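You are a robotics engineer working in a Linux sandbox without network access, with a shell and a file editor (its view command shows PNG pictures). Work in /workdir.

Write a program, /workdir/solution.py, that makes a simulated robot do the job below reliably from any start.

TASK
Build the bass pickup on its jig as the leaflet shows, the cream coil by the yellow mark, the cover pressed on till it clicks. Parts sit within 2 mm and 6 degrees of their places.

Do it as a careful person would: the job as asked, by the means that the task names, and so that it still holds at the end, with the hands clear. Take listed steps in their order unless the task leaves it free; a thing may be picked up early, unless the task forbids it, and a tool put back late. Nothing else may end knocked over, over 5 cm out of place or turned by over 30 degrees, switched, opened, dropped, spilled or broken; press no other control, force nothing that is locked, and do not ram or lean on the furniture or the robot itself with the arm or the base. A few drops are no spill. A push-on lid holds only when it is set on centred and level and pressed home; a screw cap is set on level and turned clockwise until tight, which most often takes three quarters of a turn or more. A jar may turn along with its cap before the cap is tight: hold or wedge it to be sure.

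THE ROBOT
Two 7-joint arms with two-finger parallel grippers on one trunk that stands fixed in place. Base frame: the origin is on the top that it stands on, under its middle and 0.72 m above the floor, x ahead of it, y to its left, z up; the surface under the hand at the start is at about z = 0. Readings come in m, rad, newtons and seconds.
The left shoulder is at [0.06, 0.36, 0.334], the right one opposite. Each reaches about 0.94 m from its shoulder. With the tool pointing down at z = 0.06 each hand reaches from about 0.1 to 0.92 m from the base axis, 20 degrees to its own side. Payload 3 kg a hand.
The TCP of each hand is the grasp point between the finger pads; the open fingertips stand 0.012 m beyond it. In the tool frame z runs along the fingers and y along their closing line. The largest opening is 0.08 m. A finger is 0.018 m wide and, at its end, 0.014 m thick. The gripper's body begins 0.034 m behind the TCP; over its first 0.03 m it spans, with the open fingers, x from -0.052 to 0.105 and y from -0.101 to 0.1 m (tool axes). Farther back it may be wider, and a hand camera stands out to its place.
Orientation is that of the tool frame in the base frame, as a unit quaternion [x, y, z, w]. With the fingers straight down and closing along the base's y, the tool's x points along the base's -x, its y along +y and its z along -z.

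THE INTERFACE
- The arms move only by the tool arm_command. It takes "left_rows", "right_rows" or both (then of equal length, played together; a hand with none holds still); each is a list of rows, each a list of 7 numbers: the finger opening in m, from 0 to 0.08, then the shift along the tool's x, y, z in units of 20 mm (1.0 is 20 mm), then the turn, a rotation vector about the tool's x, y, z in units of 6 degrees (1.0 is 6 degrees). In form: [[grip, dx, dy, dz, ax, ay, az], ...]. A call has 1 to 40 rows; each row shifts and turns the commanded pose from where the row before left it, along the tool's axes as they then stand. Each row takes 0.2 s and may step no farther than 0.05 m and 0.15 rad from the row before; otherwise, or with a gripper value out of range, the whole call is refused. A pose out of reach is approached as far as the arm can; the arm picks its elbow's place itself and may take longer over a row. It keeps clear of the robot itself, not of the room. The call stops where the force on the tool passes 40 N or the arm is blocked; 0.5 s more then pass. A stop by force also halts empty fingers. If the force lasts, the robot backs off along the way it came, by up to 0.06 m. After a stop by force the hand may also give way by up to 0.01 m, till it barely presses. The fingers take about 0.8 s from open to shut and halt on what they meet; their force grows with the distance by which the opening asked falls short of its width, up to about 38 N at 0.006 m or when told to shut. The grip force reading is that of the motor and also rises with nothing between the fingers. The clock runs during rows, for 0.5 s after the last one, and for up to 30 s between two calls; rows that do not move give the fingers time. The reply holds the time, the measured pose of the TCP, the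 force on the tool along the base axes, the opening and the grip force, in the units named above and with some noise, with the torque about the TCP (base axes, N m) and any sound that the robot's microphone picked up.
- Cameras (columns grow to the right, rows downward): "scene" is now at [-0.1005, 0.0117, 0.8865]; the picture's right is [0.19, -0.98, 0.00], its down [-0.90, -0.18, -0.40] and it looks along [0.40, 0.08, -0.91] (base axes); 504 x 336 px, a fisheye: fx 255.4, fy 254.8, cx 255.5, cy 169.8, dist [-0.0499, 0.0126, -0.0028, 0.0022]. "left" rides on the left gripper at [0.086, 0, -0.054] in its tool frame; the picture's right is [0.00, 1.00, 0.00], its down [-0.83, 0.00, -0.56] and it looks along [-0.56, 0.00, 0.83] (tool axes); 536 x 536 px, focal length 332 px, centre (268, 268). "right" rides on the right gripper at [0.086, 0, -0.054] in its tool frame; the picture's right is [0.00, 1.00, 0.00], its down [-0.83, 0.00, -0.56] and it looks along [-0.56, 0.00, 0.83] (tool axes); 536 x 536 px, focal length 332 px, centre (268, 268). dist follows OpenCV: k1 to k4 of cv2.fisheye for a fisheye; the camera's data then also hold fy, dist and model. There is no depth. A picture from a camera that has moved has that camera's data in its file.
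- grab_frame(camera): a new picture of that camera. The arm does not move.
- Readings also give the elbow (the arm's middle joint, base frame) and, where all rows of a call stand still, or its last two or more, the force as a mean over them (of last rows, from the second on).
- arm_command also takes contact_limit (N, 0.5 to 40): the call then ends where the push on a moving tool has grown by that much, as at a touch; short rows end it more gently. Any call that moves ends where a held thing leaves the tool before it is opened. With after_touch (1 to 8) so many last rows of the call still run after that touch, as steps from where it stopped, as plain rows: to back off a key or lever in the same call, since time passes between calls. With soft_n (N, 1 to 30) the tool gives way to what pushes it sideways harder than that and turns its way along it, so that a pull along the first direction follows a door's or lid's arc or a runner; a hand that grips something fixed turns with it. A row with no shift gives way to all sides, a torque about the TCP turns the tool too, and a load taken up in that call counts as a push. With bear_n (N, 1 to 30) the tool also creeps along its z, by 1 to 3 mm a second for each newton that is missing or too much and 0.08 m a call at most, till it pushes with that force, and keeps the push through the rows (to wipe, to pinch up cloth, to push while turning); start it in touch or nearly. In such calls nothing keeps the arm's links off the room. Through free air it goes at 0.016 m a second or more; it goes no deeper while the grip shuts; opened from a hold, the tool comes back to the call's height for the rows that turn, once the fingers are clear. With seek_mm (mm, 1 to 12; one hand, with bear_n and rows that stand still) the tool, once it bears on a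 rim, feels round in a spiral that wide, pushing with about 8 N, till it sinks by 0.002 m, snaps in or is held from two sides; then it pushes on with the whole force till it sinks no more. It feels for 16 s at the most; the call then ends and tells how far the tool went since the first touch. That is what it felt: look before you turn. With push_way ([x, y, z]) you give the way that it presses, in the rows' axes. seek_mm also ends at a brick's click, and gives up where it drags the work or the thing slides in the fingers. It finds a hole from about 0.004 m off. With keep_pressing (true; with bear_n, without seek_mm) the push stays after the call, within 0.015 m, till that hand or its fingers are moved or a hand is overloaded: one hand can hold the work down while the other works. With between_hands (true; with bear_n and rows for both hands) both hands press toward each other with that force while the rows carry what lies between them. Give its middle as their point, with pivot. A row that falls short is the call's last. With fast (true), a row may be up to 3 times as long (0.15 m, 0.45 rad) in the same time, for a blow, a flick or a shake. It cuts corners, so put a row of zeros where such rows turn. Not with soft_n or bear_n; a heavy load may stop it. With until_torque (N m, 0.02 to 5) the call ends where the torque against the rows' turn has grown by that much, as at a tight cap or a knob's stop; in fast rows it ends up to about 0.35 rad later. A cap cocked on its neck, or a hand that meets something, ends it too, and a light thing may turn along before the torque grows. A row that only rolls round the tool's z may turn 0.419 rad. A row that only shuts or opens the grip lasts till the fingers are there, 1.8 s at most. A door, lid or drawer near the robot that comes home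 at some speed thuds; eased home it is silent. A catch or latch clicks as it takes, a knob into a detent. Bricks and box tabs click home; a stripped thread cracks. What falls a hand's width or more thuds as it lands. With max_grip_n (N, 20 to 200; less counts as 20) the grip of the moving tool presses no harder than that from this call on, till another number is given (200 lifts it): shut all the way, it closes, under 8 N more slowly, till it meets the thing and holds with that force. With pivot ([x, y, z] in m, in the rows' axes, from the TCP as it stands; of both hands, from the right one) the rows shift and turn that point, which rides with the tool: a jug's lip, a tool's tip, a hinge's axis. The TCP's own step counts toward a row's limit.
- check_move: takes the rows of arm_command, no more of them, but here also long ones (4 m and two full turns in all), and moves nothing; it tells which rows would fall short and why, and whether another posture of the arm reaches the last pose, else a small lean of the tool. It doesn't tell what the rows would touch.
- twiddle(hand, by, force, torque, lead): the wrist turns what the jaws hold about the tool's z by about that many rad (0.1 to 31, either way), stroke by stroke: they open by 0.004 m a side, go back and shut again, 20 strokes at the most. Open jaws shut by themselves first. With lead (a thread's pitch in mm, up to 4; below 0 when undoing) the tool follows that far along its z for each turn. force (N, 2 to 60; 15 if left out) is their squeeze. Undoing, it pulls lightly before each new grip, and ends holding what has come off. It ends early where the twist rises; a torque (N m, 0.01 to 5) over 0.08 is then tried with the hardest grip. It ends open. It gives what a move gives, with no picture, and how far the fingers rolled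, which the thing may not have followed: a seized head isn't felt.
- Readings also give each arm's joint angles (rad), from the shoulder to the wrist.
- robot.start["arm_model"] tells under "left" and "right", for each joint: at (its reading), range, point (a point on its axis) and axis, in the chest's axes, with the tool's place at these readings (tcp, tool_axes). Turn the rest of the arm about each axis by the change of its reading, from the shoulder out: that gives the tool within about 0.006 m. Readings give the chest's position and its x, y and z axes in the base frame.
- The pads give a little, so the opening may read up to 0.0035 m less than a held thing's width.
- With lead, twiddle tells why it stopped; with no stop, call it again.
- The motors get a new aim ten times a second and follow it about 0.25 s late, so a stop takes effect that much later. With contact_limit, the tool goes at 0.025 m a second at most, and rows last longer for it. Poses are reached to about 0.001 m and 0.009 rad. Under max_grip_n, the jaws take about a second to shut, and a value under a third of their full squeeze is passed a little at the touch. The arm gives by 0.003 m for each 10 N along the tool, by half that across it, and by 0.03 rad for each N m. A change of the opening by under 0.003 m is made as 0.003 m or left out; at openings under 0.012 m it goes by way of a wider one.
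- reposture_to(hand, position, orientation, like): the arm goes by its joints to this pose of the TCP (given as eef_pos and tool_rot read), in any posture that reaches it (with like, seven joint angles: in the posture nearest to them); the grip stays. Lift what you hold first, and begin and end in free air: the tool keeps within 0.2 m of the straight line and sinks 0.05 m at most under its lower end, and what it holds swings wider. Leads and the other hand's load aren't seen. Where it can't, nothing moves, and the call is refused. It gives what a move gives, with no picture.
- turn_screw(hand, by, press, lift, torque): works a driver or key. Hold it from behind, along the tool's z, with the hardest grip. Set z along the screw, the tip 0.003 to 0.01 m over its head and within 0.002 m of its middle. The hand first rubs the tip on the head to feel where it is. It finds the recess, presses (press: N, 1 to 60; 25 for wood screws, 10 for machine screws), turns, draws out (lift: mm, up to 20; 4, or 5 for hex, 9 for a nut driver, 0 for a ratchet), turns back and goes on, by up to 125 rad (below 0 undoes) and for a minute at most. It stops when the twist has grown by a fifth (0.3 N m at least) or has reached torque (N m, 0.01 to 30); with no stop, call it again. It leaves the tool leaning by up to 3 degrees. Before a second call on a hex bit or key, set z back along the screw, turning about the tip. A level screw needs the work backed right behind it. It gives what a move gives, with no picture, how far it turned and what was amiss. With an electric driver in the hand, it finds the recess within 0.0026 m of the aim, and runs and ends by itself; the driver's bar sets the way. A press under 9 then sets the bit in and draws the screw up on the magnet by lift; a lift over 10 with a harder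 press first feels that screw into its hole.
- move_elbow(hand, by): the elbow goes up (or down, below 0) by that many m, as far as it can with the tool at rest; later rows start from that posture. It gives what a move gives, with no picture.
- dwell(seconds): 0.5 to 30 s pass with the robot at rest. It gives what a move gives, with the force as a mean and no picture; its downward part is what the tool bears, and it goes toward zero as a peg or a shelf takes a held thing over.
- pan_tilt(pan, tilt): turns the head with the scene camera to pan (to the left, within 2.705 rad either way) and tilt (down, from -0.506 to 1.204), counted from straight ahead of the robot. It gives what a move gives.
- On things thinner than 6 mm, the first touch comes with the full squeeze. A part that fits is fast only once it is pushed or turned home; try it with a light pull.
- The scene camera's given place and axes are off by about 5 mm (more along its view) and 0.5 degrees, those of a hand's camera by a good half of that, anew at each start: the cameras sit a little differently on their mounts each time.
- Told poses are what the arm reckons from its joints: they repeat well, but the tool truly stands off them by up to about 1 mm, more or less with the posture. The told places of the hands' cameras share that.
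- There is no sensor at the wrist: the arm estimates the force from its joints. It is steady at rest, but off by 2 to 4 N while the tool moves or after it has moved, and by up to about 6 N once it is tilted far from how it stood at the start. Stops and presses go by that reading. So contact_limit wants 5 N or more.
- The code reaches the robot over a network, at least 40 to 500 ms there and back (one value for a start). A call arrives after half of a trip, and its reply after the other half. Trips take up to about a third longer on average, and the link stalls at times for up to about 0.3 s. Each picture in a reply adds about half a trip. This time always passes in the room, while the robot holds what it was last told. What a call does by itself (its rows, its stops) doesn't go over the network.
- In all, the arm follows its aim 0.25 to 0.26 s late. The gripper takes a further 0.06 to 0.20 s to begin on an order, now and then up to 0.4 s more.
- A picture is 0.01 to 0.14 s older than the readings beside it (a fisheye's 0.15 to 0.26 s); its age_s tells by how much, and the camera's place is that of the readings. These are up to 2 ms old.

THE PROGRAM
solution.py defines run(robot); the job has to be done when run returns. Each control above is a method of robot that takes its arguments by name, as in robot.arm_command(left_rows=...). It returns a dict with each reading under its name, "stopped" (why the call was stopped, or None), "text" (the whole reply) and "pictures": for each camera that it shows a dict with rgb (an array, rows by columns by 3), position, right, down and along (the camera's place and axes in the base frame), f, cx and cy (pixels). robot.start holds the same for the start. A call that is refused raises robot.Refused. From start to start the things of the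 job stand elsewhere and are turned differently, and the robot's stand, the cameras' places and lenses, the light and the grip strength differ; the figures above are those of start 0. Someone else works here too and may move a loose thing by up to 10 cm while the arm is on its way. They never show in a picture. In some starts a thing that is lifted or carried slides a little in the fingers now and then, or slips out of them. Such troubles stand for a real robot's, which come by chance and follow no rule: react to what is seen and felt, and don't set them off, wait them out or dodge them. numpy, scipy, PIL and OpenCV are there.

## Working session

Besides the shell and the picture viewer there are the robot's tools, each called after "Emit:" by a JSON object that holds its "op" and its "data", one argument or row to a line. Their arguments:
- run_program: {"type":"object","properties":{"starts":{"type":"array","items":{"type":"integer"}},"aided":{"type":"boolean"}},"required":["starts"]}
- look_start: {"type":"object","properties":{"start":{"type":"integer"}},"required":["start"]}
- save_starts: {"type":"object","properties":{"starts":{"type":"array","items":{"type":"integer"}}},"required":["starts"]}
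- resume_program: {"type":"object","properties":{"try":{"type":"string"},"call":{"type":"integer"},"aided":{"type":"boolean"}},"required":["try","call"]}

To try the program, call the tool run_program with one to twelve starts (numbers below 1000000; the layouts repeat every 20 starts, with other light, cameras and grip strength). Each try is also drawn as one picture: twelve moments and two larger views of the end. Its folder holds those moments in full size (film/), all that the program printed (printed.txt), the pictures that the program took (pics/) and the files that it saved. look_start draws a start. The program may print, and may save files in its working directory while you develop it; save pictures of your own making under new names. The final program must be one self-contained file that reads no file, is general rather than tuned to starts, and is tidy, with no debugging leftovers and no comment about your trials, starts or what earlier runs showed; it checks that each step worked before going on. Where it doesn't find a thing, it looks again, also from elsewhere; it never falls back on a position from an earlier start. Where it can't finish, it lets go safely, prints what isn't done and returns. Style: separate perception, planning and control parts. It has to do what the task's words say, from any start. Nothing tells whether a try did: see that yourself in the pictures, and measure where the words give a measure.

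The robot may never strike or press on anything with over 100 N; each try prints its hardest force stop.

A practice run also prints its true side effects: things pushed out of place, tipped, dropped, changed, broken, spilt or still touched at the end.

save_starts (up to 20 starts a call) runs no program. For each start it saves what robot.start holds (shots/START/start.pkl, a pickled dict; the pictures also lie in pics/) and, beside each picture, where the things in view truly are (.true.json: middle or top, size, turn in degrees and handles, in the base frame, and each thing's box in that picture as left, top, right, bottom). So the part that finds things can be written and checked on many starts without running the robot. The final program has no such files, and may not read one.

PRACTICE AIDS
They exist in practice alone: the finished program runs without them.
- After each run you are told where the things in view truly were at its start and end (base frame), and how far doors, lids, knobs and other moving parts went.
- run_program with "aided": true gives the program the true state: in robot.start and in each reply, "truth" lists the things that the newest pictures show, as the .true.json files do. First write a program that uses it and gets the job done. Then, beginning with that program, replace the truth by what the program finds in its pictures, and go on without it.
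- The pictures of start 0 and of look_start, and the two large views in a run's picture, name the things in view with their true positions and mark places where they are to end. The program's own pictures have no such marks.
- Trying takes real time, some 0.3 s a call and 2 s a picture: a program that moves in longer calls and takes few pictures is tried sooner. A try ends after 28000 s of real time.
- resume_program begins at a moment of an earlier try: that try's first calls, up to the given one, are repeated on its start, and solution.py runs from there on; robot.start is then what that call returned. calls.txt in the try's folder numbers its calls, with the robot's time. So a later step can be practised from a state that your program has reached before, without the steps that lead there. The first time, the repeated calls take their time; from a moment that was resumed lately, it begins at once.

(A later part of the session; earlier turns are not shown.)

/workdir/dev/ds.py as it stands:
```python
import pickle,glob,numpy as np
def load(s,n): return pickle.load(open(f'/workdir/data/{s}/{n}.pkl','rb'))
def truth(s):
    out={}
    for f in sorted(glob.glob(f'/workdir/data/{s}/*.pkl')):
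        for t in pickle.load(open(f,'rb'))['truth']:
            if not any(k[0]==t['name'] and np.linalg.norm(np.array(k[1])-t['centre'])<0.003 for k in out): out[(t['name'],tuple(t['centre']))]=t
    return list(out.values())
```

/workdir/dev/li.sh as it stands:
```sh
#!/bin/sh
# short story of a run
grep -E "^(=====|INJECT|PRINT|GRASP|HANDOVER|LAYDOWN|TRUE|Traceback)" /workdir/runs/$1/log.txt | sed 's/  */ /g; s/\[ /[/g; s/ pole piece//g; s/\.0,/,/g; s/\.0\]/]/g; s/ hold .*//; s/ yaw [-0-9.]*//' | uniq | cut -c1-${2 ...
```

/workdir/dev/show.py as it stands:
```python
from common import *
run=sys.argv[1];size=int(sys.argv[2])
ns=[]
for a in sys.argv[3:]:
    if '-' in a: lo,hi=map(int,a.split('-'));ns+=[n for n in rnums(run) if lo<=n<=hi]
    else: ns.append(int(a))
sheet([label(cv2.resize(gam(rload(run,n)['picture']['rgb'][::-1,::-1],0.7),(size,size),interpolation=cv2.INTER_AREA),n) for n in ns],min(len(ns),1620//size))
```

View /workdir/runs/039_start0/film.png

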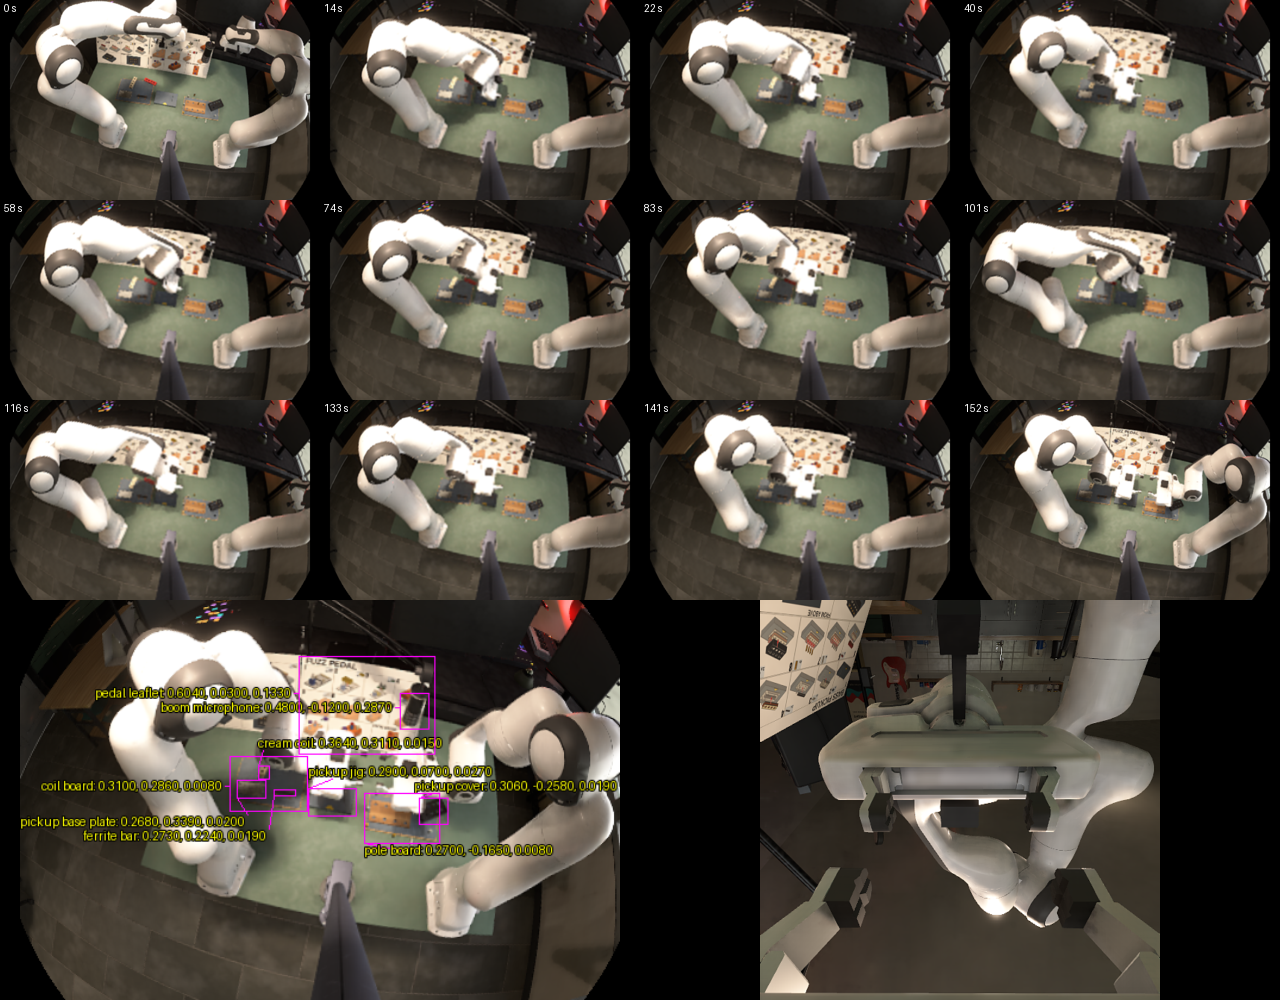

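```bash
cd /workdir && for r in 037_start11 037_start14 037_start19 032_start45 033_start54; do echo == $r; grep -n "passed its limit" runs/$r/log.txt | sed 's/  */ /g' | cut -c1-230; done; sh dev/li.sh 037_start7 | tail -32
```

```text
== 037_start11
133: #143 arm_c r t=265.4 [360.3 -60.3 12. ] F [-1.0, 0.8, 0.4] gap 61.9 0.2 {'contact_limit': 8.0} q [0.68, 0.42, 0.06, 2.59, -0.19, 0.13, 0.92] stopped in row 13 (right hand): the force on the tool passed its limit at 40 N (the 
== 037_start14
136: #146 arm_c r t=256.2 [163.1 60.1 12.3] F [-0.43, -2.48, 4.35] gap 52.3 0.1 q [1.04, 0.45, 0.19, 2.54, -0.48, 0.18, 1.68] stopped in row 1 (right hand): the force on the tool passed its limit at 40 N (the reading stops so far:
== 037_start19
151: #163 arm_c r t=320.8 [164. 59.6 12.3] F [-0.97, -2.1, 5.06] gap 47.1 30.0 q [0.76, 0.5, 0.41, 2.5, -0.84, 0.26, -1.19] stopped in row 1 (right hand): the force on the tool passed its limit at 40 N (the reading stops so far: 1
== 032_start45
== 033_start54
495: #477 arm_c l t=669.3 [279.7 -20.6 12.3] F [1.6, 0.2, 2.7] gap 24.0 0.1 {'contact_limit': 8.0} q [0.9, 0.44, 0.09, 2.54, -0.25, 0.17, -0.35] stopped in row 11 (left hand): the force on the tool passed its limit at 40 N (the re
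PRINT Setback: the right arm can't change its posture.
LAYDOWN
TRUE [([413, 30, 4], -180, 0)]
TRUE [([413, 128, 4], 149, 0)]
PRINT Setback: the base plate is not where it was.
GRASP right base plate [4.134e+02 1.278e+02 -4.000e-01] s0.64 err [0.4 -0.2 -0.4] tilt 0.1/0 to the jig cost 0.7 open 62.0 pitch 0
===== ferrite bar [0. 0. 22.]
GRASP right ferrite bar [264.7 260. 15.9] s0.58 err [-0.3 0. -0.1] tilt 0.0/0 to the jig cost 0.0 open 26.0 pitch 0
===== cream coil [0. -12. 28.]
GRASP right cream coil [349.7 378.1 8.2] s0.82 err [-0.3 0.1 -0.3] tilt 0.0/0 to the jig cost 1.1 open 37.5 pitch 0
INJECT cream coil 4
PRINT Setback: the cream coil slipped out of the fingers.
TRUE [([347, 378, 15], -91, 0)]
GRASP right cream coil [347.1 377.6 8.4] s0.87 err [0.1 -0.4 -0.1] tilt 0.0/0 to the jig cost 1.1 open 37.5 pitch 0
INJECT cream coil 5
PRINT Setback: the cream coil slipped out of the fingers.
TRUE [([287, 187, 13], -89, 8)]
GRASP right cream coil [286.6 187.8 6. ] s0.87 err [-0.4 -0.2 -0.6] tilt 8.5/8 to the jig cost 1.3 open 37.5 pitch 8
===== red coil [0. 12. 28.]
PRINT Setback: the red coil needs another grasp.
GRASP right red coil [373.8 185.6 -0.6] s0.85 err [-0.2 0.5 -1.1] tilt 1.0/0 to the jig cost 2.9 open 37.5 pitch 0
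INJECT red coil 0
PRINT Setback: the red coil slipped out of the fingers.
TRUE [([363, 169, 7], -162, 0)]
GRASP right red coil [3.624e+02 1.690e+02 1.000e-01] s0.87 err [-0.6 0. -0.4] tilt 0.0/0 to the jig cost 2.8 open 37.5 pitch 0
INJECT red coil 10
PRINT Setback: the red coil slipped out of the fingers.
TRUE [([294, 74, 52], -90, 72)]
PRINT Setback: the red coil has something in the fingers' way.
TRUE [([294, 74, 52], -90, 72)]
PRINT Stopped: no red coil is to be seen anywhere.
PRINT Not done: red coil.grep: runs/032_start45/log.txt: No such file or directory
```

```bash
cd /workdir && awk '/INJECT red coil 10/{f=1} f' runs/037_start7/log.txt | grep -v "check\|^  #.*arm_c.*gap 80" | sed 's/  */ /g; s/ silver\[[^s]*s[0-9.]*//g; s/ gold p\[[^s]*s[0-9.]*//g; s/ q \[.*//' | cut -c1-200 | head -40; cat src/d_finding.py
```

```text
INJECT red coil 10
 #384 arm_c r t=675.9 [301.2 69.4 83.2] F [-1.2, 0.2, -1.0] gap 30.4 0.0
 #385 arm_c r t=676.8 [301.9 69.1 103.2] F [0.3, -0.2, 0.6] gap 30.4 0.1
 #386 arm_c r t=678.5 [301.9 69.3 103.1] F [0.28, -0.2, 0.63] gap 0.0 23.0
PRINT Setback: the red coil slipped out of the fingers.
SURVEY (array([0.3322, 0.1192]), array([0.12, 0.13]))
 #390 PIC right
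 #394 PIC right
 #399 PIC right
 #403 PIC right
 #407 PIC right
STOCK pole b[270, -165, 0]t0s0.74 coil b[304, 320, 0]t0s0.75 cover[243, -254, 8]t0s0.73
TRUE [([294.0, 74.0, 52.0], -90.0, 72)]
 #411 PIC right
 #415 PIC right
JIGCHECK True 0.63 [ 0.1 0.19 -0.02] err [-0.1 -0.1 -0.7] yaw 0.1 tilt 0.0/0
SEAT red coil None [-0.09 2.37 1.66] err [ 7.9 -4.1 -17.7] yaw 0.1 tilt 0.0/72
SURVEY (array([0.3322, 0.1192]), array([0.12, 0.13]))
 #419 PIC right
 #423 PIC right
 #428 PIC right
 #432 PIC right
 #436 PIC right
STOCK pole b[270, -165, 0]t0s0.74 coil b[304, 320, 0]t0s0.75 cover[243, -254, 8]t0s0.73 red co[285, 74, 54]t63s0.46
TRUE [([294.0, 74.0, 52.0], -90.0, 72)]
 #440 PIC right
 #444 PIC right
 #448 PIC right
 #452 PIC right
STOCK pole b[270, -165, 0]t0s0.74 coil b[304, 320, 0]t0s0.75 cover[243, -254, 8]t0s0.73 red co[316, 74, 47]t86s0.47
TRUE [([294.0, 74.0, 52.0], -90.0, 72)]
 #454 arm_c r t=796.9 [313.3 74.6 136.3] F [-0.24, -0.37, -0.26] gap 26.6 0.0
 #456 PIC right
SECOND True 0.47 [ 0.24 0.05 -0.15 0. 0.14 0. ] err [15.2 0.7 -4.2] yaw 0.2 tilt 85.6/72
 #457 arm_c r t=801.6 [312.7 74.4 96.3] F [0.1, -0.4, -0.5] gap 26.6 0.0 {'contact_limit': 8.0}
 #459 PIC right
SECOND True 0.55 [-1.95 0.05 2.25 0. -0.02 -0. ] err [13. -1.3 -4.1] yaw 0.3 tilt 85.6/72
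 #460 arm_c r t=805.7 [309.8 73.1 75.6] F [0.7, 0.1, 1.7] gap 26.6 0.2 {'contact_limit': 8.0}
 #461 arm_c r t=807.0 [309.8 73. 94.4] F [0.7, -0.3, 0.9] gap 26.6 0.0
SURVEY (array([0.3134, 0.0728]), array([0.12, 0.13]))
# ======================================================================== perception: finding things

@dataclass(eq=False)
class Thing:
    part: Part
    pose: np.ndarray
    score: float = 1.0

    @property
    def place(self):
        return self.pose[:2, 3]

    @property
    def boxes(self):
        return self.pose @ self.part.boxes

    @property
    def lying(self):
        return self.part in POLES and tilt_of(self.pose) > 45

    @property
    def on_side(self):
        return self.part in FLAT_PARTS and abs(self.pose[2, 1]) > abs(self.pose[2, 2])

    @property
    def upturned(self):
        return self.pose[2, 2] < -abs(self.pose[2, 1])

    @property
    def stance(self):
        """The frame of the face that a flat part lies on, within the part's own frame."""
        part, roll = self.part, 90 * round(np.degrees(np.arctan2(*self.pose[2, 1:3])) / 90)
        return shift(z=part.height / 2) @ turn("x", -roll) @ shift(z=-(part.width if self.on_side else part.height) / 2)

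    def leeway(self, *amounts):
        """A leeway that is given along the axes of the stance."""
        return leeway(*amounts)[[0, 2, 1, 3, 5, 4] if self.on_side else slice(None)]


class Grid:
    """Square cells over a level area."""

    def __init__(self, middle, half, cell):
        self.cell, self.corner = cell, np.asarray(middle) - half
        self.shape = tuple(fft.next_fast_len(int(n)) for n in (2 * np.ones(2) * half / cell)[::-1])
        self.places = self.corner + np.dstack(np.indices(self.shape)[::-1]) * cell

    def lay(self, view, image, height):
        """The image as if painted on a level plane, and the cells that it shows."""
        to_camera = (inverse(view.pose) @ shift(*self.corner, height))[:3, [0, 1, 3]] * [self.cell, self.cell, 1]
        lens = np.array([[view.focal, 0, view.centre[0]], [0, view.focal, view.centre[1]], [0, 0, 1]])
        laid = cv2.warpPerspective(np.dstack([image, view.free * view.steep]), lens @ to_camera, self.shape[::-1],
                                   flags=cv2.INTER_LINEAR | cv2.WARP_INVERSE_MAP)
        rows, columns = np.ogrid[:self.shape[0], :self.shape[1]]
        ahead = to_camera[2, 0] * columns + to_camera[2, 1] * rows + to_camera[2, 2] > 0
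        return laid[..., :-1], (cv2.erode(laid[..., -1], np.ones((5, 5), np.uint8)) > 0.99) & ahead

    def under(self, block):
        """The cells that a box lies over."""
        mask = np.zeros(self.shape, np.uint8)
        cells = np.round((corners_of(block)[:, :2] - self.corner) / self.cell).astype(np.int32)
        return cv2.fillConvexPoly(mask, cv2.convexHull(cells), 1).astype(bool)

    def relief(self, things):
        """How high the things stand over each cell, in whole millimetres."""
        heights = np.zeros(self.shape, np.float32)
        for thing in things:
            for part_box in thing.boxes:
                heights = np.maximum(heights, self.under(part_box) * np.float32(round(corners_of(part_box)[:, 2].max() / MM)))
        for board in (thing for thing in things if thing.part is POLE_BOARD):
            for hole in carry(board.pose, np.c_[RACK_HOLES, np.zeros(len(RACK_HOLES))] * MM):
                heights[(np.linalg.norm(self.places - hole[:2], axis=-1) < 5 * MM) & (heights == 16)] = 8
        return heights


def levels_of(heights):
    levels, cells = np.unique(heights, return_counts=True)
    return levels[cells > 150]


def peaks_of(scores, floor):
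    peaks = map(tuple, np.argwhere((scores == ndimage.maximum_filter(scores, 7)) & (scores > floor)))
    return sorted(peaks, key=lambda peak: -scores[peak])


def proposals(views, edges, levels, yaws, grid, count):
    """Likely poses of a thing that rests at one of the levels, best first: its plan is slid over the grid."""
    spectra = []
    for level in levels:
        field, cover = np.zeros(grid.shape, np.complex64), np.zeros(grid.shape, np.float32)
        for view in views:
            tone, seen = grid.lay(view, view.tone, level + np.median(edges[:, 2]))
            field += edge_field(*gradients(tone), 14 * view.noise) @ [1, 1j] * seen
            cover += seen
        spectra.append(ndimage.fourier_gaussian(fft.fft2(field / (cover + 0.7)), 0.8))
    best, choice = np.full(grid.shape, -1, np.float32), np.zeros((*grid.shape, 2))
    for yaw in yaws:
        places, tangents = carry(turn("z", yaw), edges[:, :3]), carry(turn("z", yaw), edges[:, 3:6])
        template = np.zeros(grid.shape, np.complex64)
        np.add.at(template, tuple(np.round(places[:, 1::-1] / grid.cell).astype(int).T), -(tangents @ [1, 1j, 0]) ** 2)
        template = fft.fft2(template / len(edges)).conj()
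        for level, spectrum in zip(levels, spectra):
            scores = fft.ifft2(spectrum * template).real
            choice[scores > best] = level, yaw
            best = np.maximum(best, scores)
    return [shift(*grid.places[peak], choice[peak][0]) @ turn("z", choice[peak][1]) for peak in peaks_of(best, 0.02)[:count]]


def straight_edges(views, middle, half, longest):
    """The ends of straight edges in space, the surest first: lines in one view, at the heights that suit the others."""
    heights, shares, found = np.arange(2, 85, 2) * MM, np.linspace(0.05, 0.95, 8)[:, None], []
    for view in views:
        segments = cv2.createLineSegmentDetector().detect(np.uint8(15 * view.tone[..., 0]))[0]
        for segment in [] if segments is None else segments.reshape(-1, 2, 2):
            if np.linalg.norm(segment[1] - segment[0]) < 28 or sample(view.free, np.linspace(*segment, 9)).mean() < 0.5:
                continue
            first, last = (view.unproject(pixel, heights) for pixel in segment)
            ends = np.stack(np.broadcast_arrays(first[:, None], last), 2).reshape(-1, 2, 3)
            ends = ends[(np.linalg.norm(ends[:, 1] - ends[:, 0], axis=1) < longest) & (np.abs(ends[..., :2] - middle) < half).all((1, 2))]
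            scores = np.zeros(len(ends))
            for other in views if len(ends) else []:
                start, end = np.split(other.project(ends), 2, axis=1)
                way = unit(end - start) @ [1, 1j]
                scores -= (sample(other.field(1.5), start + shares * (end - start)) @ [1, -1j] * way ** 2).real.mean(1)
            found += [(scores[best], ends[best]) for best in np.argsort(-scores)[:1]]
    return [ends for _, ends in sorted(found, key=lambda item: -item[0])]


def merit(views, part, poses, sigma=0, every=1):
    """The agreement of a part's edges. Any long edge passes for the plain bar, so edges that run on count against that."""
    score = agreement(views, part.edges[::every], poses, sigma)
    if part is not BAR:
        return score
    beyond = [agreement(views, np.array(line((end * 38, side * 6, 6), (end * 50, side * 6, 6), [(0, 0, 1), (0, side, 0)])), poses, sigma)
              for end in (-1, 1) for side in (-1, 1)]
    return score - 0.4 * np.max(beyond, 0)


def along_edge(views, part, start, end):
    """The likeliest pose of a flat part, leaning or on its side, that has an edge on a line."""
    (x, y, z), span = end - start, np.linalg.norm(end - start)
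    edge = shift(*(start + end) / 2) @ turn("z", np.degrees(np.arctan2(y, x))) @ turn("y", -np.degrees(np.arcsin(z / span)))
    sides = [(part.length, shift(0, part.width / 2, -height)) for height in (0, part.height)]
    sides += [(part.width, shift(0, part.length / 2, -part.top) @ turn("z", 90))]
    rolled = np.array([edge @ turn("z", way) @ turn("x", roll) for way in (0, 180) for roll in range(-90, 91, 6)])
    slid = np.array([shift(share * (length - span)) @ side for length, side in sides for share in np.linspace(-0.5, 0.5, 7)])
    poses = (rolled[:, None] @ slid).reshape(-1, 4, 4)
    return poses[merit(views, part, poses, 3, every=len(part.edges) // 50).argmax()]


@dataclass
class Looks:
    """What it takes to accept a match: its agreement, and bounds on brightness, redness and yellowness."""
    agreement: float
    slack: np.ndarray
    low: tuple = (-9, -9, -9)
    high: tuple = (9, 9, 9)


LEVEL_SLACK = leeway(2, 2, 0, 0, 0, 2)
LOOKS = {
    JIG: Looks(0.22, LEVEL_SLACK, low=(-9, -9, 1.8), high=(9, 1.6, 9)),
    POLE_BOARD: Looks(0.52, LEVEL_SLACK),
    COIL_BOARD: Looks(0.43, LEVEL_SLACK),
    COVER: Looks(0.42, leeway(2, 2, 4, 5, 4, 2), low=(-9, -0.1, -9), high=(0.7, 0.6, 9)),
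    RED: Looks(0.52, leeway(2, 3, 4, 14, 6, 2), low=(-9, 2, -9)),
    CREAM: Looks(0.50, leeway(2, 3, 4, 14, 6, 2), low=(0.1, 0.2, -9), high=(9, 1, 9)),
    PLATE: Looks(0.45, leeway(2, 2, 4, 4, 3, 2), low=(-9, 0.1, -9), high=(9, 0.95, 9)),
    BAR: Looks(0.43, leeway(2, 2, 4, 4, 3, 2), low=(-9, 0.28, -9), high=(9, 0.92, 9)),
}
POLE_SURE = 0.45
STANDING, STANDING_SLACK = shift(z=11 * MM), leeway(1, 1, 0.2, 0, 0, 0)
LYING, LYING_SLACK = shift(z=4.75 * MM) @ turn("y", 90), leeway(0.2, 1, 1, 6, 0, 0)


def right_colour(views, part, pose):
    if not len(part.spots):
        return True
    seen = tint_at(views, carry(pose, part.spots))
    return np.all(seen > LOOKS[part].low) and np.all(seen < LOOKS[part].high)


def match(views, part, pose, slack):
    """The part as it fits the views best near a pose."""
    pose = refine(views, part.edges, search(views, part.edges, pose, slack), slack)
    return Thing(part, pose, agreement(views, part.edges, pose))


def boxes_of(things):
    return np.concatenate([thing.boxes for thing in things] + [[TABLE]])


def solids_of(things):
    """The boxes that no part can pass through: all but the jig's pins."""
    return np.concatenate([thing.boxes[:1] if thing.part is JIG else thing.boxes for thing in things] + [[TABLE]])


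def walls_of(things):
    """Thin boxes along the things' sides, which hold their long edges."""
    sides = [solid @ turn("z", way) for solid in solids_of(things)[:-1] for way in range(0, 360, 90)]
    shares = [min(1.2 * MM / np.linalg.norm(side[:3, 0]), 1) for side in sides]
    return [side @ shift(1 - share) @ np.diag([share, 1, 1, 1]) for side, share in zip(sides, shares)]


def resting(thing, supports):
    """The pose in which a flat part comes to rest at its place: as low as the supports let its middle sink."""
    part, foot = thing.part, thing.pose @ thing.stance
    grid, height = Grid(foot[:2, 3], 0.06, MM), part.width if thing.on_side else part.height
    clearances = np.full(grid.shape, np.inf)
    for corners in map(corners_of, inverse(thing.stance) @ part.boxes):
        part_box = box(*zip(corners.min(0) / MM, corners.max(0) / MM))
        under = grid.under(foot @ part_box @ shift(z=-1) @ np.diag([0.99, 0.97, 0, 1]))
        clearances[under] = np.minimum(clearances[under], part_box[2, 3] - part_box[2, 2])
    under = np.isfinite(clearances)
    rows = np.c_[grid.places[under] - foot[:2, 3], np.ones(under.sum())]
    plane = optimize.linprog(UP, -rows, (clearances - grid.relief(supports) * MM)[under], bounds=(-1, 1)).x
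    normal = unit(np.r_[-plane[:2], 1])
    across = unit(np.cross(normal, foot[:3, 0]))
    pose = shift(*foot[:2, 3] + (foot[:2, 2] - normal[:2]) * height, plane[2])
    pose[:3, :3] = np.column_stack([np.cross(across, normal), across, normal])
    return pose @ inverse(thing.stance)


def settled(views, thing, supports):
    """The thing as it would rest on the supports, unless the views clearly speak against that."""
    rested = thing
    for _ in range(2):
        rested = match(views, thing.part, resting(rested, supports), rested.leeway(1, 1, 0.05, 0.1, 0.1, 1))
    return rested if rested.score > 0.8 * thing.score else thing


def side_shown(views, plate):
    """The base plate as it was matched or, if its tabs don't show, upside down."""
    if plate.on_side or agreement(views, tab_edges(), plate.pose, 1.5) > 0.15:
        return plate
    return match(views, PLATE, plate.pose @ shift(z=PLATE.top) @ turn("x", 180), LOOKS[PLATE].slack)


def find_part(views, part, middle, half, supports, others, dropped=False):
    """The best match for a part in an area, if it is good enough and doesn't run into other things."""
    if dropped:
        views = [view.without(walls_of(supports + others)) for view in views]
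    grid = Grid(middle, half + part.length / 2, 1.5 * MM)
    if part in (JIG, *BOARDS):
        poses = [pose @ turn("z", way) for pose in proposals(views, part.plan, [0.0], range(0, 360, 2), grid, 6) for way in (0, 180)]
    else:
        poses = proposals(views, part.plan, levels_of(grid.relief(supports)) * MM, range(0, 180, 3), grid, 10)
    found = [match(views, part, pose, LOOKS[part].slack) for pose in poses]
    if dropped:
        for ends in straight_edges(views, middle, half, part.length + 4 * MM)[:24]:
            rough = search(views, part.edges, along_edge(views, part, *ends), leeway(4, 3, 3, 6, 4, 4), sigmas=(4, 3, 3))
            found.append(match(views, part, rough, leeway(3, 1.5, 1.5, 4, 2, 2)))
    for thing in sorted(found, key=lambda thing: -merit(views, part, thing.pose)):
        if (right_colour(views, part, thing.pose) and separation(thing.boxes, solids_of(supports + others)).min() > -5 * MM
                and agreement_apiece(views, part.edges, thing.pose) > (0.28 if dropped else LOOKS[part].agreement)):
            thing = side_shown(views, thing) if dropped and part is PLATE else thing
            pose = thing.pose if part in (JIG, *BOARDS) else settled(views, thing, supports + others).pose
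            return Thing(part, pose, agreement_apiece(views, part.edges, pose))
    return None


def sighting(view, pose):
    """Where the jig seems to stand, near a rough pose, to a camera that may sit well off its told place."""
    yaws, levels = yaw_of(pose) + np.arange(-2, 2.1), np.arange(-15, 16, 3) * MM
    poses = proposals([view], JIG.plan, levels, yaws, Grid(pose[:2, 3], JIG.length, 1.5 * MM), 3)
    return max((match([view], JIG, rough, leeway(1, 1, 2, 0.4, 0.4, 0.6)) for rough in poses or [pose]), key=lambda seen: seen.score)


def calibrate(camera, views, pose):
    """Finds the camera's correction from views of the jig from several sides, and gives the jig's pose."""
    camera.correction = np.eye(4)
    seen = [sighting(view, pose).pose for view in views]
    rows = np.concatenate([np.c_[np.eye(3, 2), -view.pose[:3, :3]] for view in views])
    x, y, *offset = np.linalg.lstsq(rows, np.concatenate([one[:3, 3] for one in seen]), rcond=0.05)[0]
    camera.correction = shift(*offset)
    return refine_with_camera(camera, views, JIG.edges, shift(x, y) @ turn("z", yaw_of(seen[-1])), leeway(5, 5, 0.3, 0, 0, 3))


def metal_map(view):
    """How silver and how golden each pixel is."""
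    light, red, yellow = cv2.split(view.tint - view.camera.grey)
    silver = 0.6 * light - np.minimum(2 * np.hypot(red - 0.38, yellow - 0.48), 1.2)
    return np.dstack([silver, np.clip(yellow - 0.8 * red - 0.4, 0, 1.2)])


def in_focus(grid, views, images, height):
    """The images averaged on a level plane, so that only what lies in it stays sharp; and how well it is seen."""
    total = cover = 0.0
    for view, image in zip(views, images):
        laid, seen = grid.lay(view, image, height)
        weight = (seen * np.clip(2 * cv2.blur(np.float32(seen), (25, 25)) - 1, 0.02, 1))[..., None]
        total, cover = total + weight * laid, cover + weight
    return blur(total / (cover + 1e-3), 1.0), np.clip(cover / 1.5, 0, 1)


def contrast(image, core, ring, strictness):
    """By how much a shape's core stands out from a ring around it, at every cell."""
    core_mean, ring_mean = (cv2.filter2D(image, -1, np.float32(shape / shape.sum())) for shape in (core, ring))
    return (0.7 * core_mean + 0.3 * cv2.erode(image, np.uint8(core))
            - (1 - strictness) * ring_mean - strictness * cv2.dilate(image, np.uint8(ring)))


def pole_blobs(grid, views, images, level, room):
    """Spots that look like a pole piece standing or lying at a level: kind, pose, slack and contrast."""
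    y, x = np.mgrid[-17:18, -17:18]
    image, seen = in_focus(grid, views, images, level + 22 * MM)
    scores = contrast(image, np.hypot(x, y) < 3.2, np.abs(np.hypot(x, y) - 6.8) < 0.5, 0.45) * seen * room
    for peak in peaks_of(scores.max(-1), 0.07)[:40]:
        yield POLES[scores[peak].argmax()], shift(*grid.places[peak], level) @ STANDING, STANDING_SLACK, scores[peak].max()
    image, seen = in_focus(grid, views, images, level + 7 * MM)
    yaws, scores = np.arange(0, 180, 12), []
    for yaw in yaws:
        turned = (x + 1j * y) * np.exp(-1j * np.radians(yaw))
        along, across = np.abs(turned.real), np.abs(turned.imag)
        ring = np.abs(np.maximum(along - 14, across - 6.3)) < 0.5
        scores.append(contrast(image, (along < 9) & (across < 1.6), ring, 0.8) * seen * room)
    scores = np.stack(scores, 2)
    for peak in peaks_of(scores.max((2, 3)), 0.07)[:20]:
        way, kind = divmod(scores[peak].argmax(), 2)
        yield POLES[kind], shift(*grid.places[peak], level) @ turn("z", yaws[way]) @ LYING, LYING_SLACK, scores[peak].max()


def pole_outlines(views, coil):
    """Silver hardly stands out from cream, so on that coil a pole piece is sought by its outline alone."""
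    places = [coil.pose @ shift(x * MM, y * MM, coil.part.height) for x in np.arange(-45, 46, 1.5) for y in np.arange(-12, 13, 1.5)]
    for stances, slack in (([STANDING], STANDING_SLACK), ([turn("z", yaw) @ LYING for yaw in range(0, 180, 12)], LYING_SLACK)):
        poses = (np.array(places)[:, None] @ np.array(stances)).reshape(-1, 4, 4)
        for best in np.argsort(-agreement(views, SILVER.edges, poses, 1.5))[:20]:
            yield SILVER, poses[best], slack, 0.18


def find_poles(views, middle, half, others):
    """The loose pole pieces in an area, on the table or on the other things, the surest first."""
    grid, images, found = Grid(middle, half + 20 * MM, MM), [metal_map(view) for view in views], []
    heights = grid.relief(others)
    hints = [hint for coil in others if coil.part is CREAM and np.all(np.abs(coil.place - middle) < half + 0.04)
             for hint in pole_outlines(views, coil)]
    for level in levels_of(heights):
        room = ndimage.maximum_filter(heights == level, 7) & (ndimage.maximum_filter(heights, 3) <= level)
        room = np.dstack([room, room])
        for jig in (thing for thing in others if thing.part is JIG):
            room[grid.under(jig.pose @ JIG_MARK), POLES.index(GOLD)] = False
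        hints += pole_blobs(grid, views, images, level * MM, room)
    for part, pose, slack, score in hints:
        pose = refine(views, part.edges, pose, slack, reaches=(2, 1.5))
        found.append(Thing(part, pose, score + agreement(views, part.edges, pose)))
    return [thing for thing in distinct(found) if thing.score > POLE_SURE and np.all(np.abs(thing.place - middle) < half + 3 * MM)]


def distinct(things):
    """The things, the surest first, without those that are a second sighting of another."""
    kept = []
    for thing in sorted(things, key=lambda thing: -thing.score):
        if all(np.linalg.norm(thing.place - other.place) > (9 if thing.score > 0.8 * other.score else 12) * MM for other in kept):
            kept.append(thing)
    return kept


def second_look(views, thing):
    """The thing as close views show it, or None if the last of them doesn't."""
    if thing.part in POLES:
        slack = leeway(0.2, 1.5, 1.5, 5, 0, 0) if thing.lying else leeway(1.5, 1.5, 0.3, 0, 0, 0)
    else:
        slack = thing.leeway(2, 2, 0.3, 0, 0, 2) if tilt_of(thing.pose @ thing.stance) < 2 or thing.on_side else leeway(2, 2, 1, 2, 1, 2)
    seen = match(views, thing.part, thing.pose, slack)
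    return seen if agreement(views[-1:], thing.part.edges, seen.pose) > (0.25 if thing.part in POLES else 0.35) else None


def in_hand(view, held):
    """A held thing, posed in the tool frame, as the view shows it: it may have slid between the pads."""
    if held.part in POLES:
        slacks = leeway(0.02, 0.02, 0.5, 0, 0, 0), leeway(0.02, 0.02, 5, 0, 0, 0)
    else:
        slacks = leeway(0.5, 0.1, 0.2, 0.1, 0.5, 0.1), leeway(4, 0.1, 4, 0.1, 6, 0.1)
    stayed, slid = (match([view], held.part, view.tool @ held.pose, slack) for slack in slacks)
    best = slid if slid.score > stayed.score + 0.08 else stayed
    return Thing(held.part, inverse(view.tool) @ best.pose, best.score)


def bore_filled(views, part, seat):
    """Whether the top of a pole piece of the right colour shows at its seat."""
    _, red, yellow = tint_at(views, carry(seat, part.spots))
    return yellow - 0.8 * red > 0.7 if part is GOLD else red < 1 and yellow - 0.8 * red < 0.7


def on_seat(views, part, seat):
    """The part as it shows near its seat, or None."""
    if part in POLES:
        top = part.edges[part.edges[:, 2] > 10.5 * MM]
        slack = leeway(0.3, 0.3, 2, 0, 0, 0)
        pose = refine(views, top, search(views, top, seat, slack), slack)
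        return Thing(part, pose, agreement(views, top, pose)) if bore_filled(views, part, seat) else None
    thing = match(views, part, seat, leeway(1, 1, 1.5, 2, 2, 1.5))
    return thing if thing.score > 0.3 and right_colour(views, part, thing.pose) else None
```

```bash
cd /workdir && cat dev/common.py | cut -c1-200; cat dev/t45.py | head -30 | cut -c1-200; cat dev/t50.py | cut -c1-220; python dev/show.py 037_start7 400 390 399 407 440 448 459
```

```text
import pickle,sys,glob,time
sys.path.insert(0,'/workdir/dev')
from ds import *
from PIL import Image
for _f in sorted(glob.glob('/workdir/src/*.py')): exec(compile(open(_f).read(),_f,'exec'))
np.set_printoptions(suppress=True,linewidth=200,precision=2)
def cam(s,side):
    st=pickle.load(open(f'/workdir/shots/{s}/start.pkl','rb'))
    T=shift(*st[side+'_eef_pos']);T[:3,:3]=Rotation.from_quat(st[side+'_tool_rot']).as_matrix()
    return Camera(st['pictures'][side],T)
def ccam(s,side):
    c=cam(s,side);c.correction=pickle.load(open('/workdir/data/cal.pkl','rb'))[s,side][0];return c
def view(s,n,c):
    d=load(s,n);return View(list(d['pictures'].values())[0],c,d['tool'][:3,3],d['gap'])
def thing(s,name): return [t for t in truth(s) if name in t['name']][0]
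def tpose(t,z=None): return shift(*t['centre'][:2],t['foot_top_z'][0] if z is None else z)@turn('z',t['yaw'])
def gam(rgb,g=0.55): return np.ascontiguousarray((255*(np.clip(rgb,0,255)/255.)**g).astype(np.uint8))
def draw(v,items,size=400,pad=14,g=0.55,full=False):
    px=[outline(v,e,p) for e,p in items]
    allp=np.concatenate([p[1] for p in px]) if px else np.zeros((1,2))
    c=(allp.min(0)+allp.max(0))/2;h=min((allp.max(0)-allp.min(0)).max()/2+pad,400)
    if full: c=np.array([267.5,267.5]);h=268
    k=size/(2*h);M=np.array([[k,0,size/2-k*c[0]],[0,k,size/2-k*c[1]]])
    im=cv2.warpAffine(gam(v.rgb,g),M,(size,size),flags=cv2.INTER_CUBIC)
    for i,(_,p,n,sn) in enumerate(px):
        for q in (p[sn>0.3]-c)*k+size/2: cv2.circle(im,(int(q[0]*8),int(q[1]*8)),7,[(0,255,255),(255,0,255),(0,255,0),(255,255,0)][i%4],-1,cv2.LINE_AA,3)
    return im
def sheet(ims,cols,f='/tmp/m.png'):
    ims=list(ims);h=max(i.shape[0] for i in ims);w=max(i.shape[1] for i in ims)
    W=np.zeros((h*((len(ims)+cols-1)//cols),w*cols,3),np.uint8)
    for k,i in enumerate(ims): W[h*(k//cols):h*(k//cols)+i.shape[0],w*(k%cols):w*(k%cols)+i.shape[1]]=i
    Image.fromarray(W).save(f)
def label(im,t): cv2.putText(im,str(t),(3,14),0,0.45,(255,255,0),1,cv2.LINE_AA);return im
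def fmt(T): s=step_of(T);return np.r_[s[:3]*1000,np.degrees(s[3:])].round(2)
def rload(run,n):
    d=pickle.load(open(glob.glob(f'/workdir/runs/{run}')[0]+f'/v{n:04d}.pkl','rb'));d['picture']['rgb']=cv2.imdecode(d['picture']['rgb'],-1);return d
def rview(run,n,camera=None):
    d=rload(run,n);c=Camera.__new__(Camera);c.mount,c.correction=d['camera'][:2];c.grey=d['camera'][2] if len(d['camera'])>2 else np.zeros(3,np.float32)
    v=View(d['picture'],camera or c,np.array(d['pos']),d['gap']);v.truth=d['truth'];v.side=d['side'];return v
def rnums(run): return sorted(int(f[-8:-4]) for f in glob.glob(f'/workdir/runs/{run}/v*.pkl'))
from common import *
import re
def surveys(run):
    L=open(f'/workdir/runs/{run}/log.txt').read().splitlines()
    pics=[];res=[]
    for l in L:
        m=re.match(r'  #(\d+) PIC',l)
        if m: pics.append(int(m.group(1)))
        if l.startswith(('SURVEY','JIG ')): pics=[]
        if l.startswith('STOCK'): res.append(pics);pics=[]
    return res
if __name__=='__main__':
    run='034_start12'
    ns=surveys(run)[1];vs=[rview(run,n) for n in ns]
    t=match(vs,CREAM,shift(.380,.245,.008)@turn('z',40),LOOKS[CREAM].slack)
    print(ns,t.score,fmt(t.pose),tint_at(vs,carry(t.pose,CREAM.spots)),[tint_at([v],carry(t.pose,CREAM.spots)) for v in vs],vs[0].camera.grey)
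    sheet([draw(v,[(CREAM.edges,t.pose)],330,pad=30,g=1) for v in vs],5)
from common import *
from t45 import surveys
P={p.name:p for p in FLAT_PARTS+BOARDS+POLES}
for run in sys.argv[1:]:
    r0=run.replace('035','034')
    st=pickle.load(open(f'/workdir/runs/{r0}/state0.pkl','rb'))
    sup=[Thing(JIG,st['jig'])]+[Thing(P[n],p,sc) for n,p,sc in st['loose'] if P[n] in BOARDS]+[Thing(PLATE,st['jig']@shift(z=.02))]
    k=0
    for ns in surveys(run):
        if not ns or k>5: continue
        for part in (CREAM,RED):
            t=[t for n in ns for t in rload(run,n)['truth'] or [] if part.name in t['name'] and 45<t['tilt']<135]
            if not t: continue
            t=t[0];k+=1;vs=[rview(run,n) for n in ns]
            f=find_part(vs,part,np.array(t['centre'][:2])+.01,SPOT,sup,[],True)
            print(run,ns[0],t['centre'],t['tilt'],f and (round(f.score,2),((carry(f.pose,[0,0,.0065])-t['centre'])*1000).round(1),round(tilt_of(f.pose)),round(wrap(yaw_of(f.pose)-t['yaw'],180),1)),flush=True)
```

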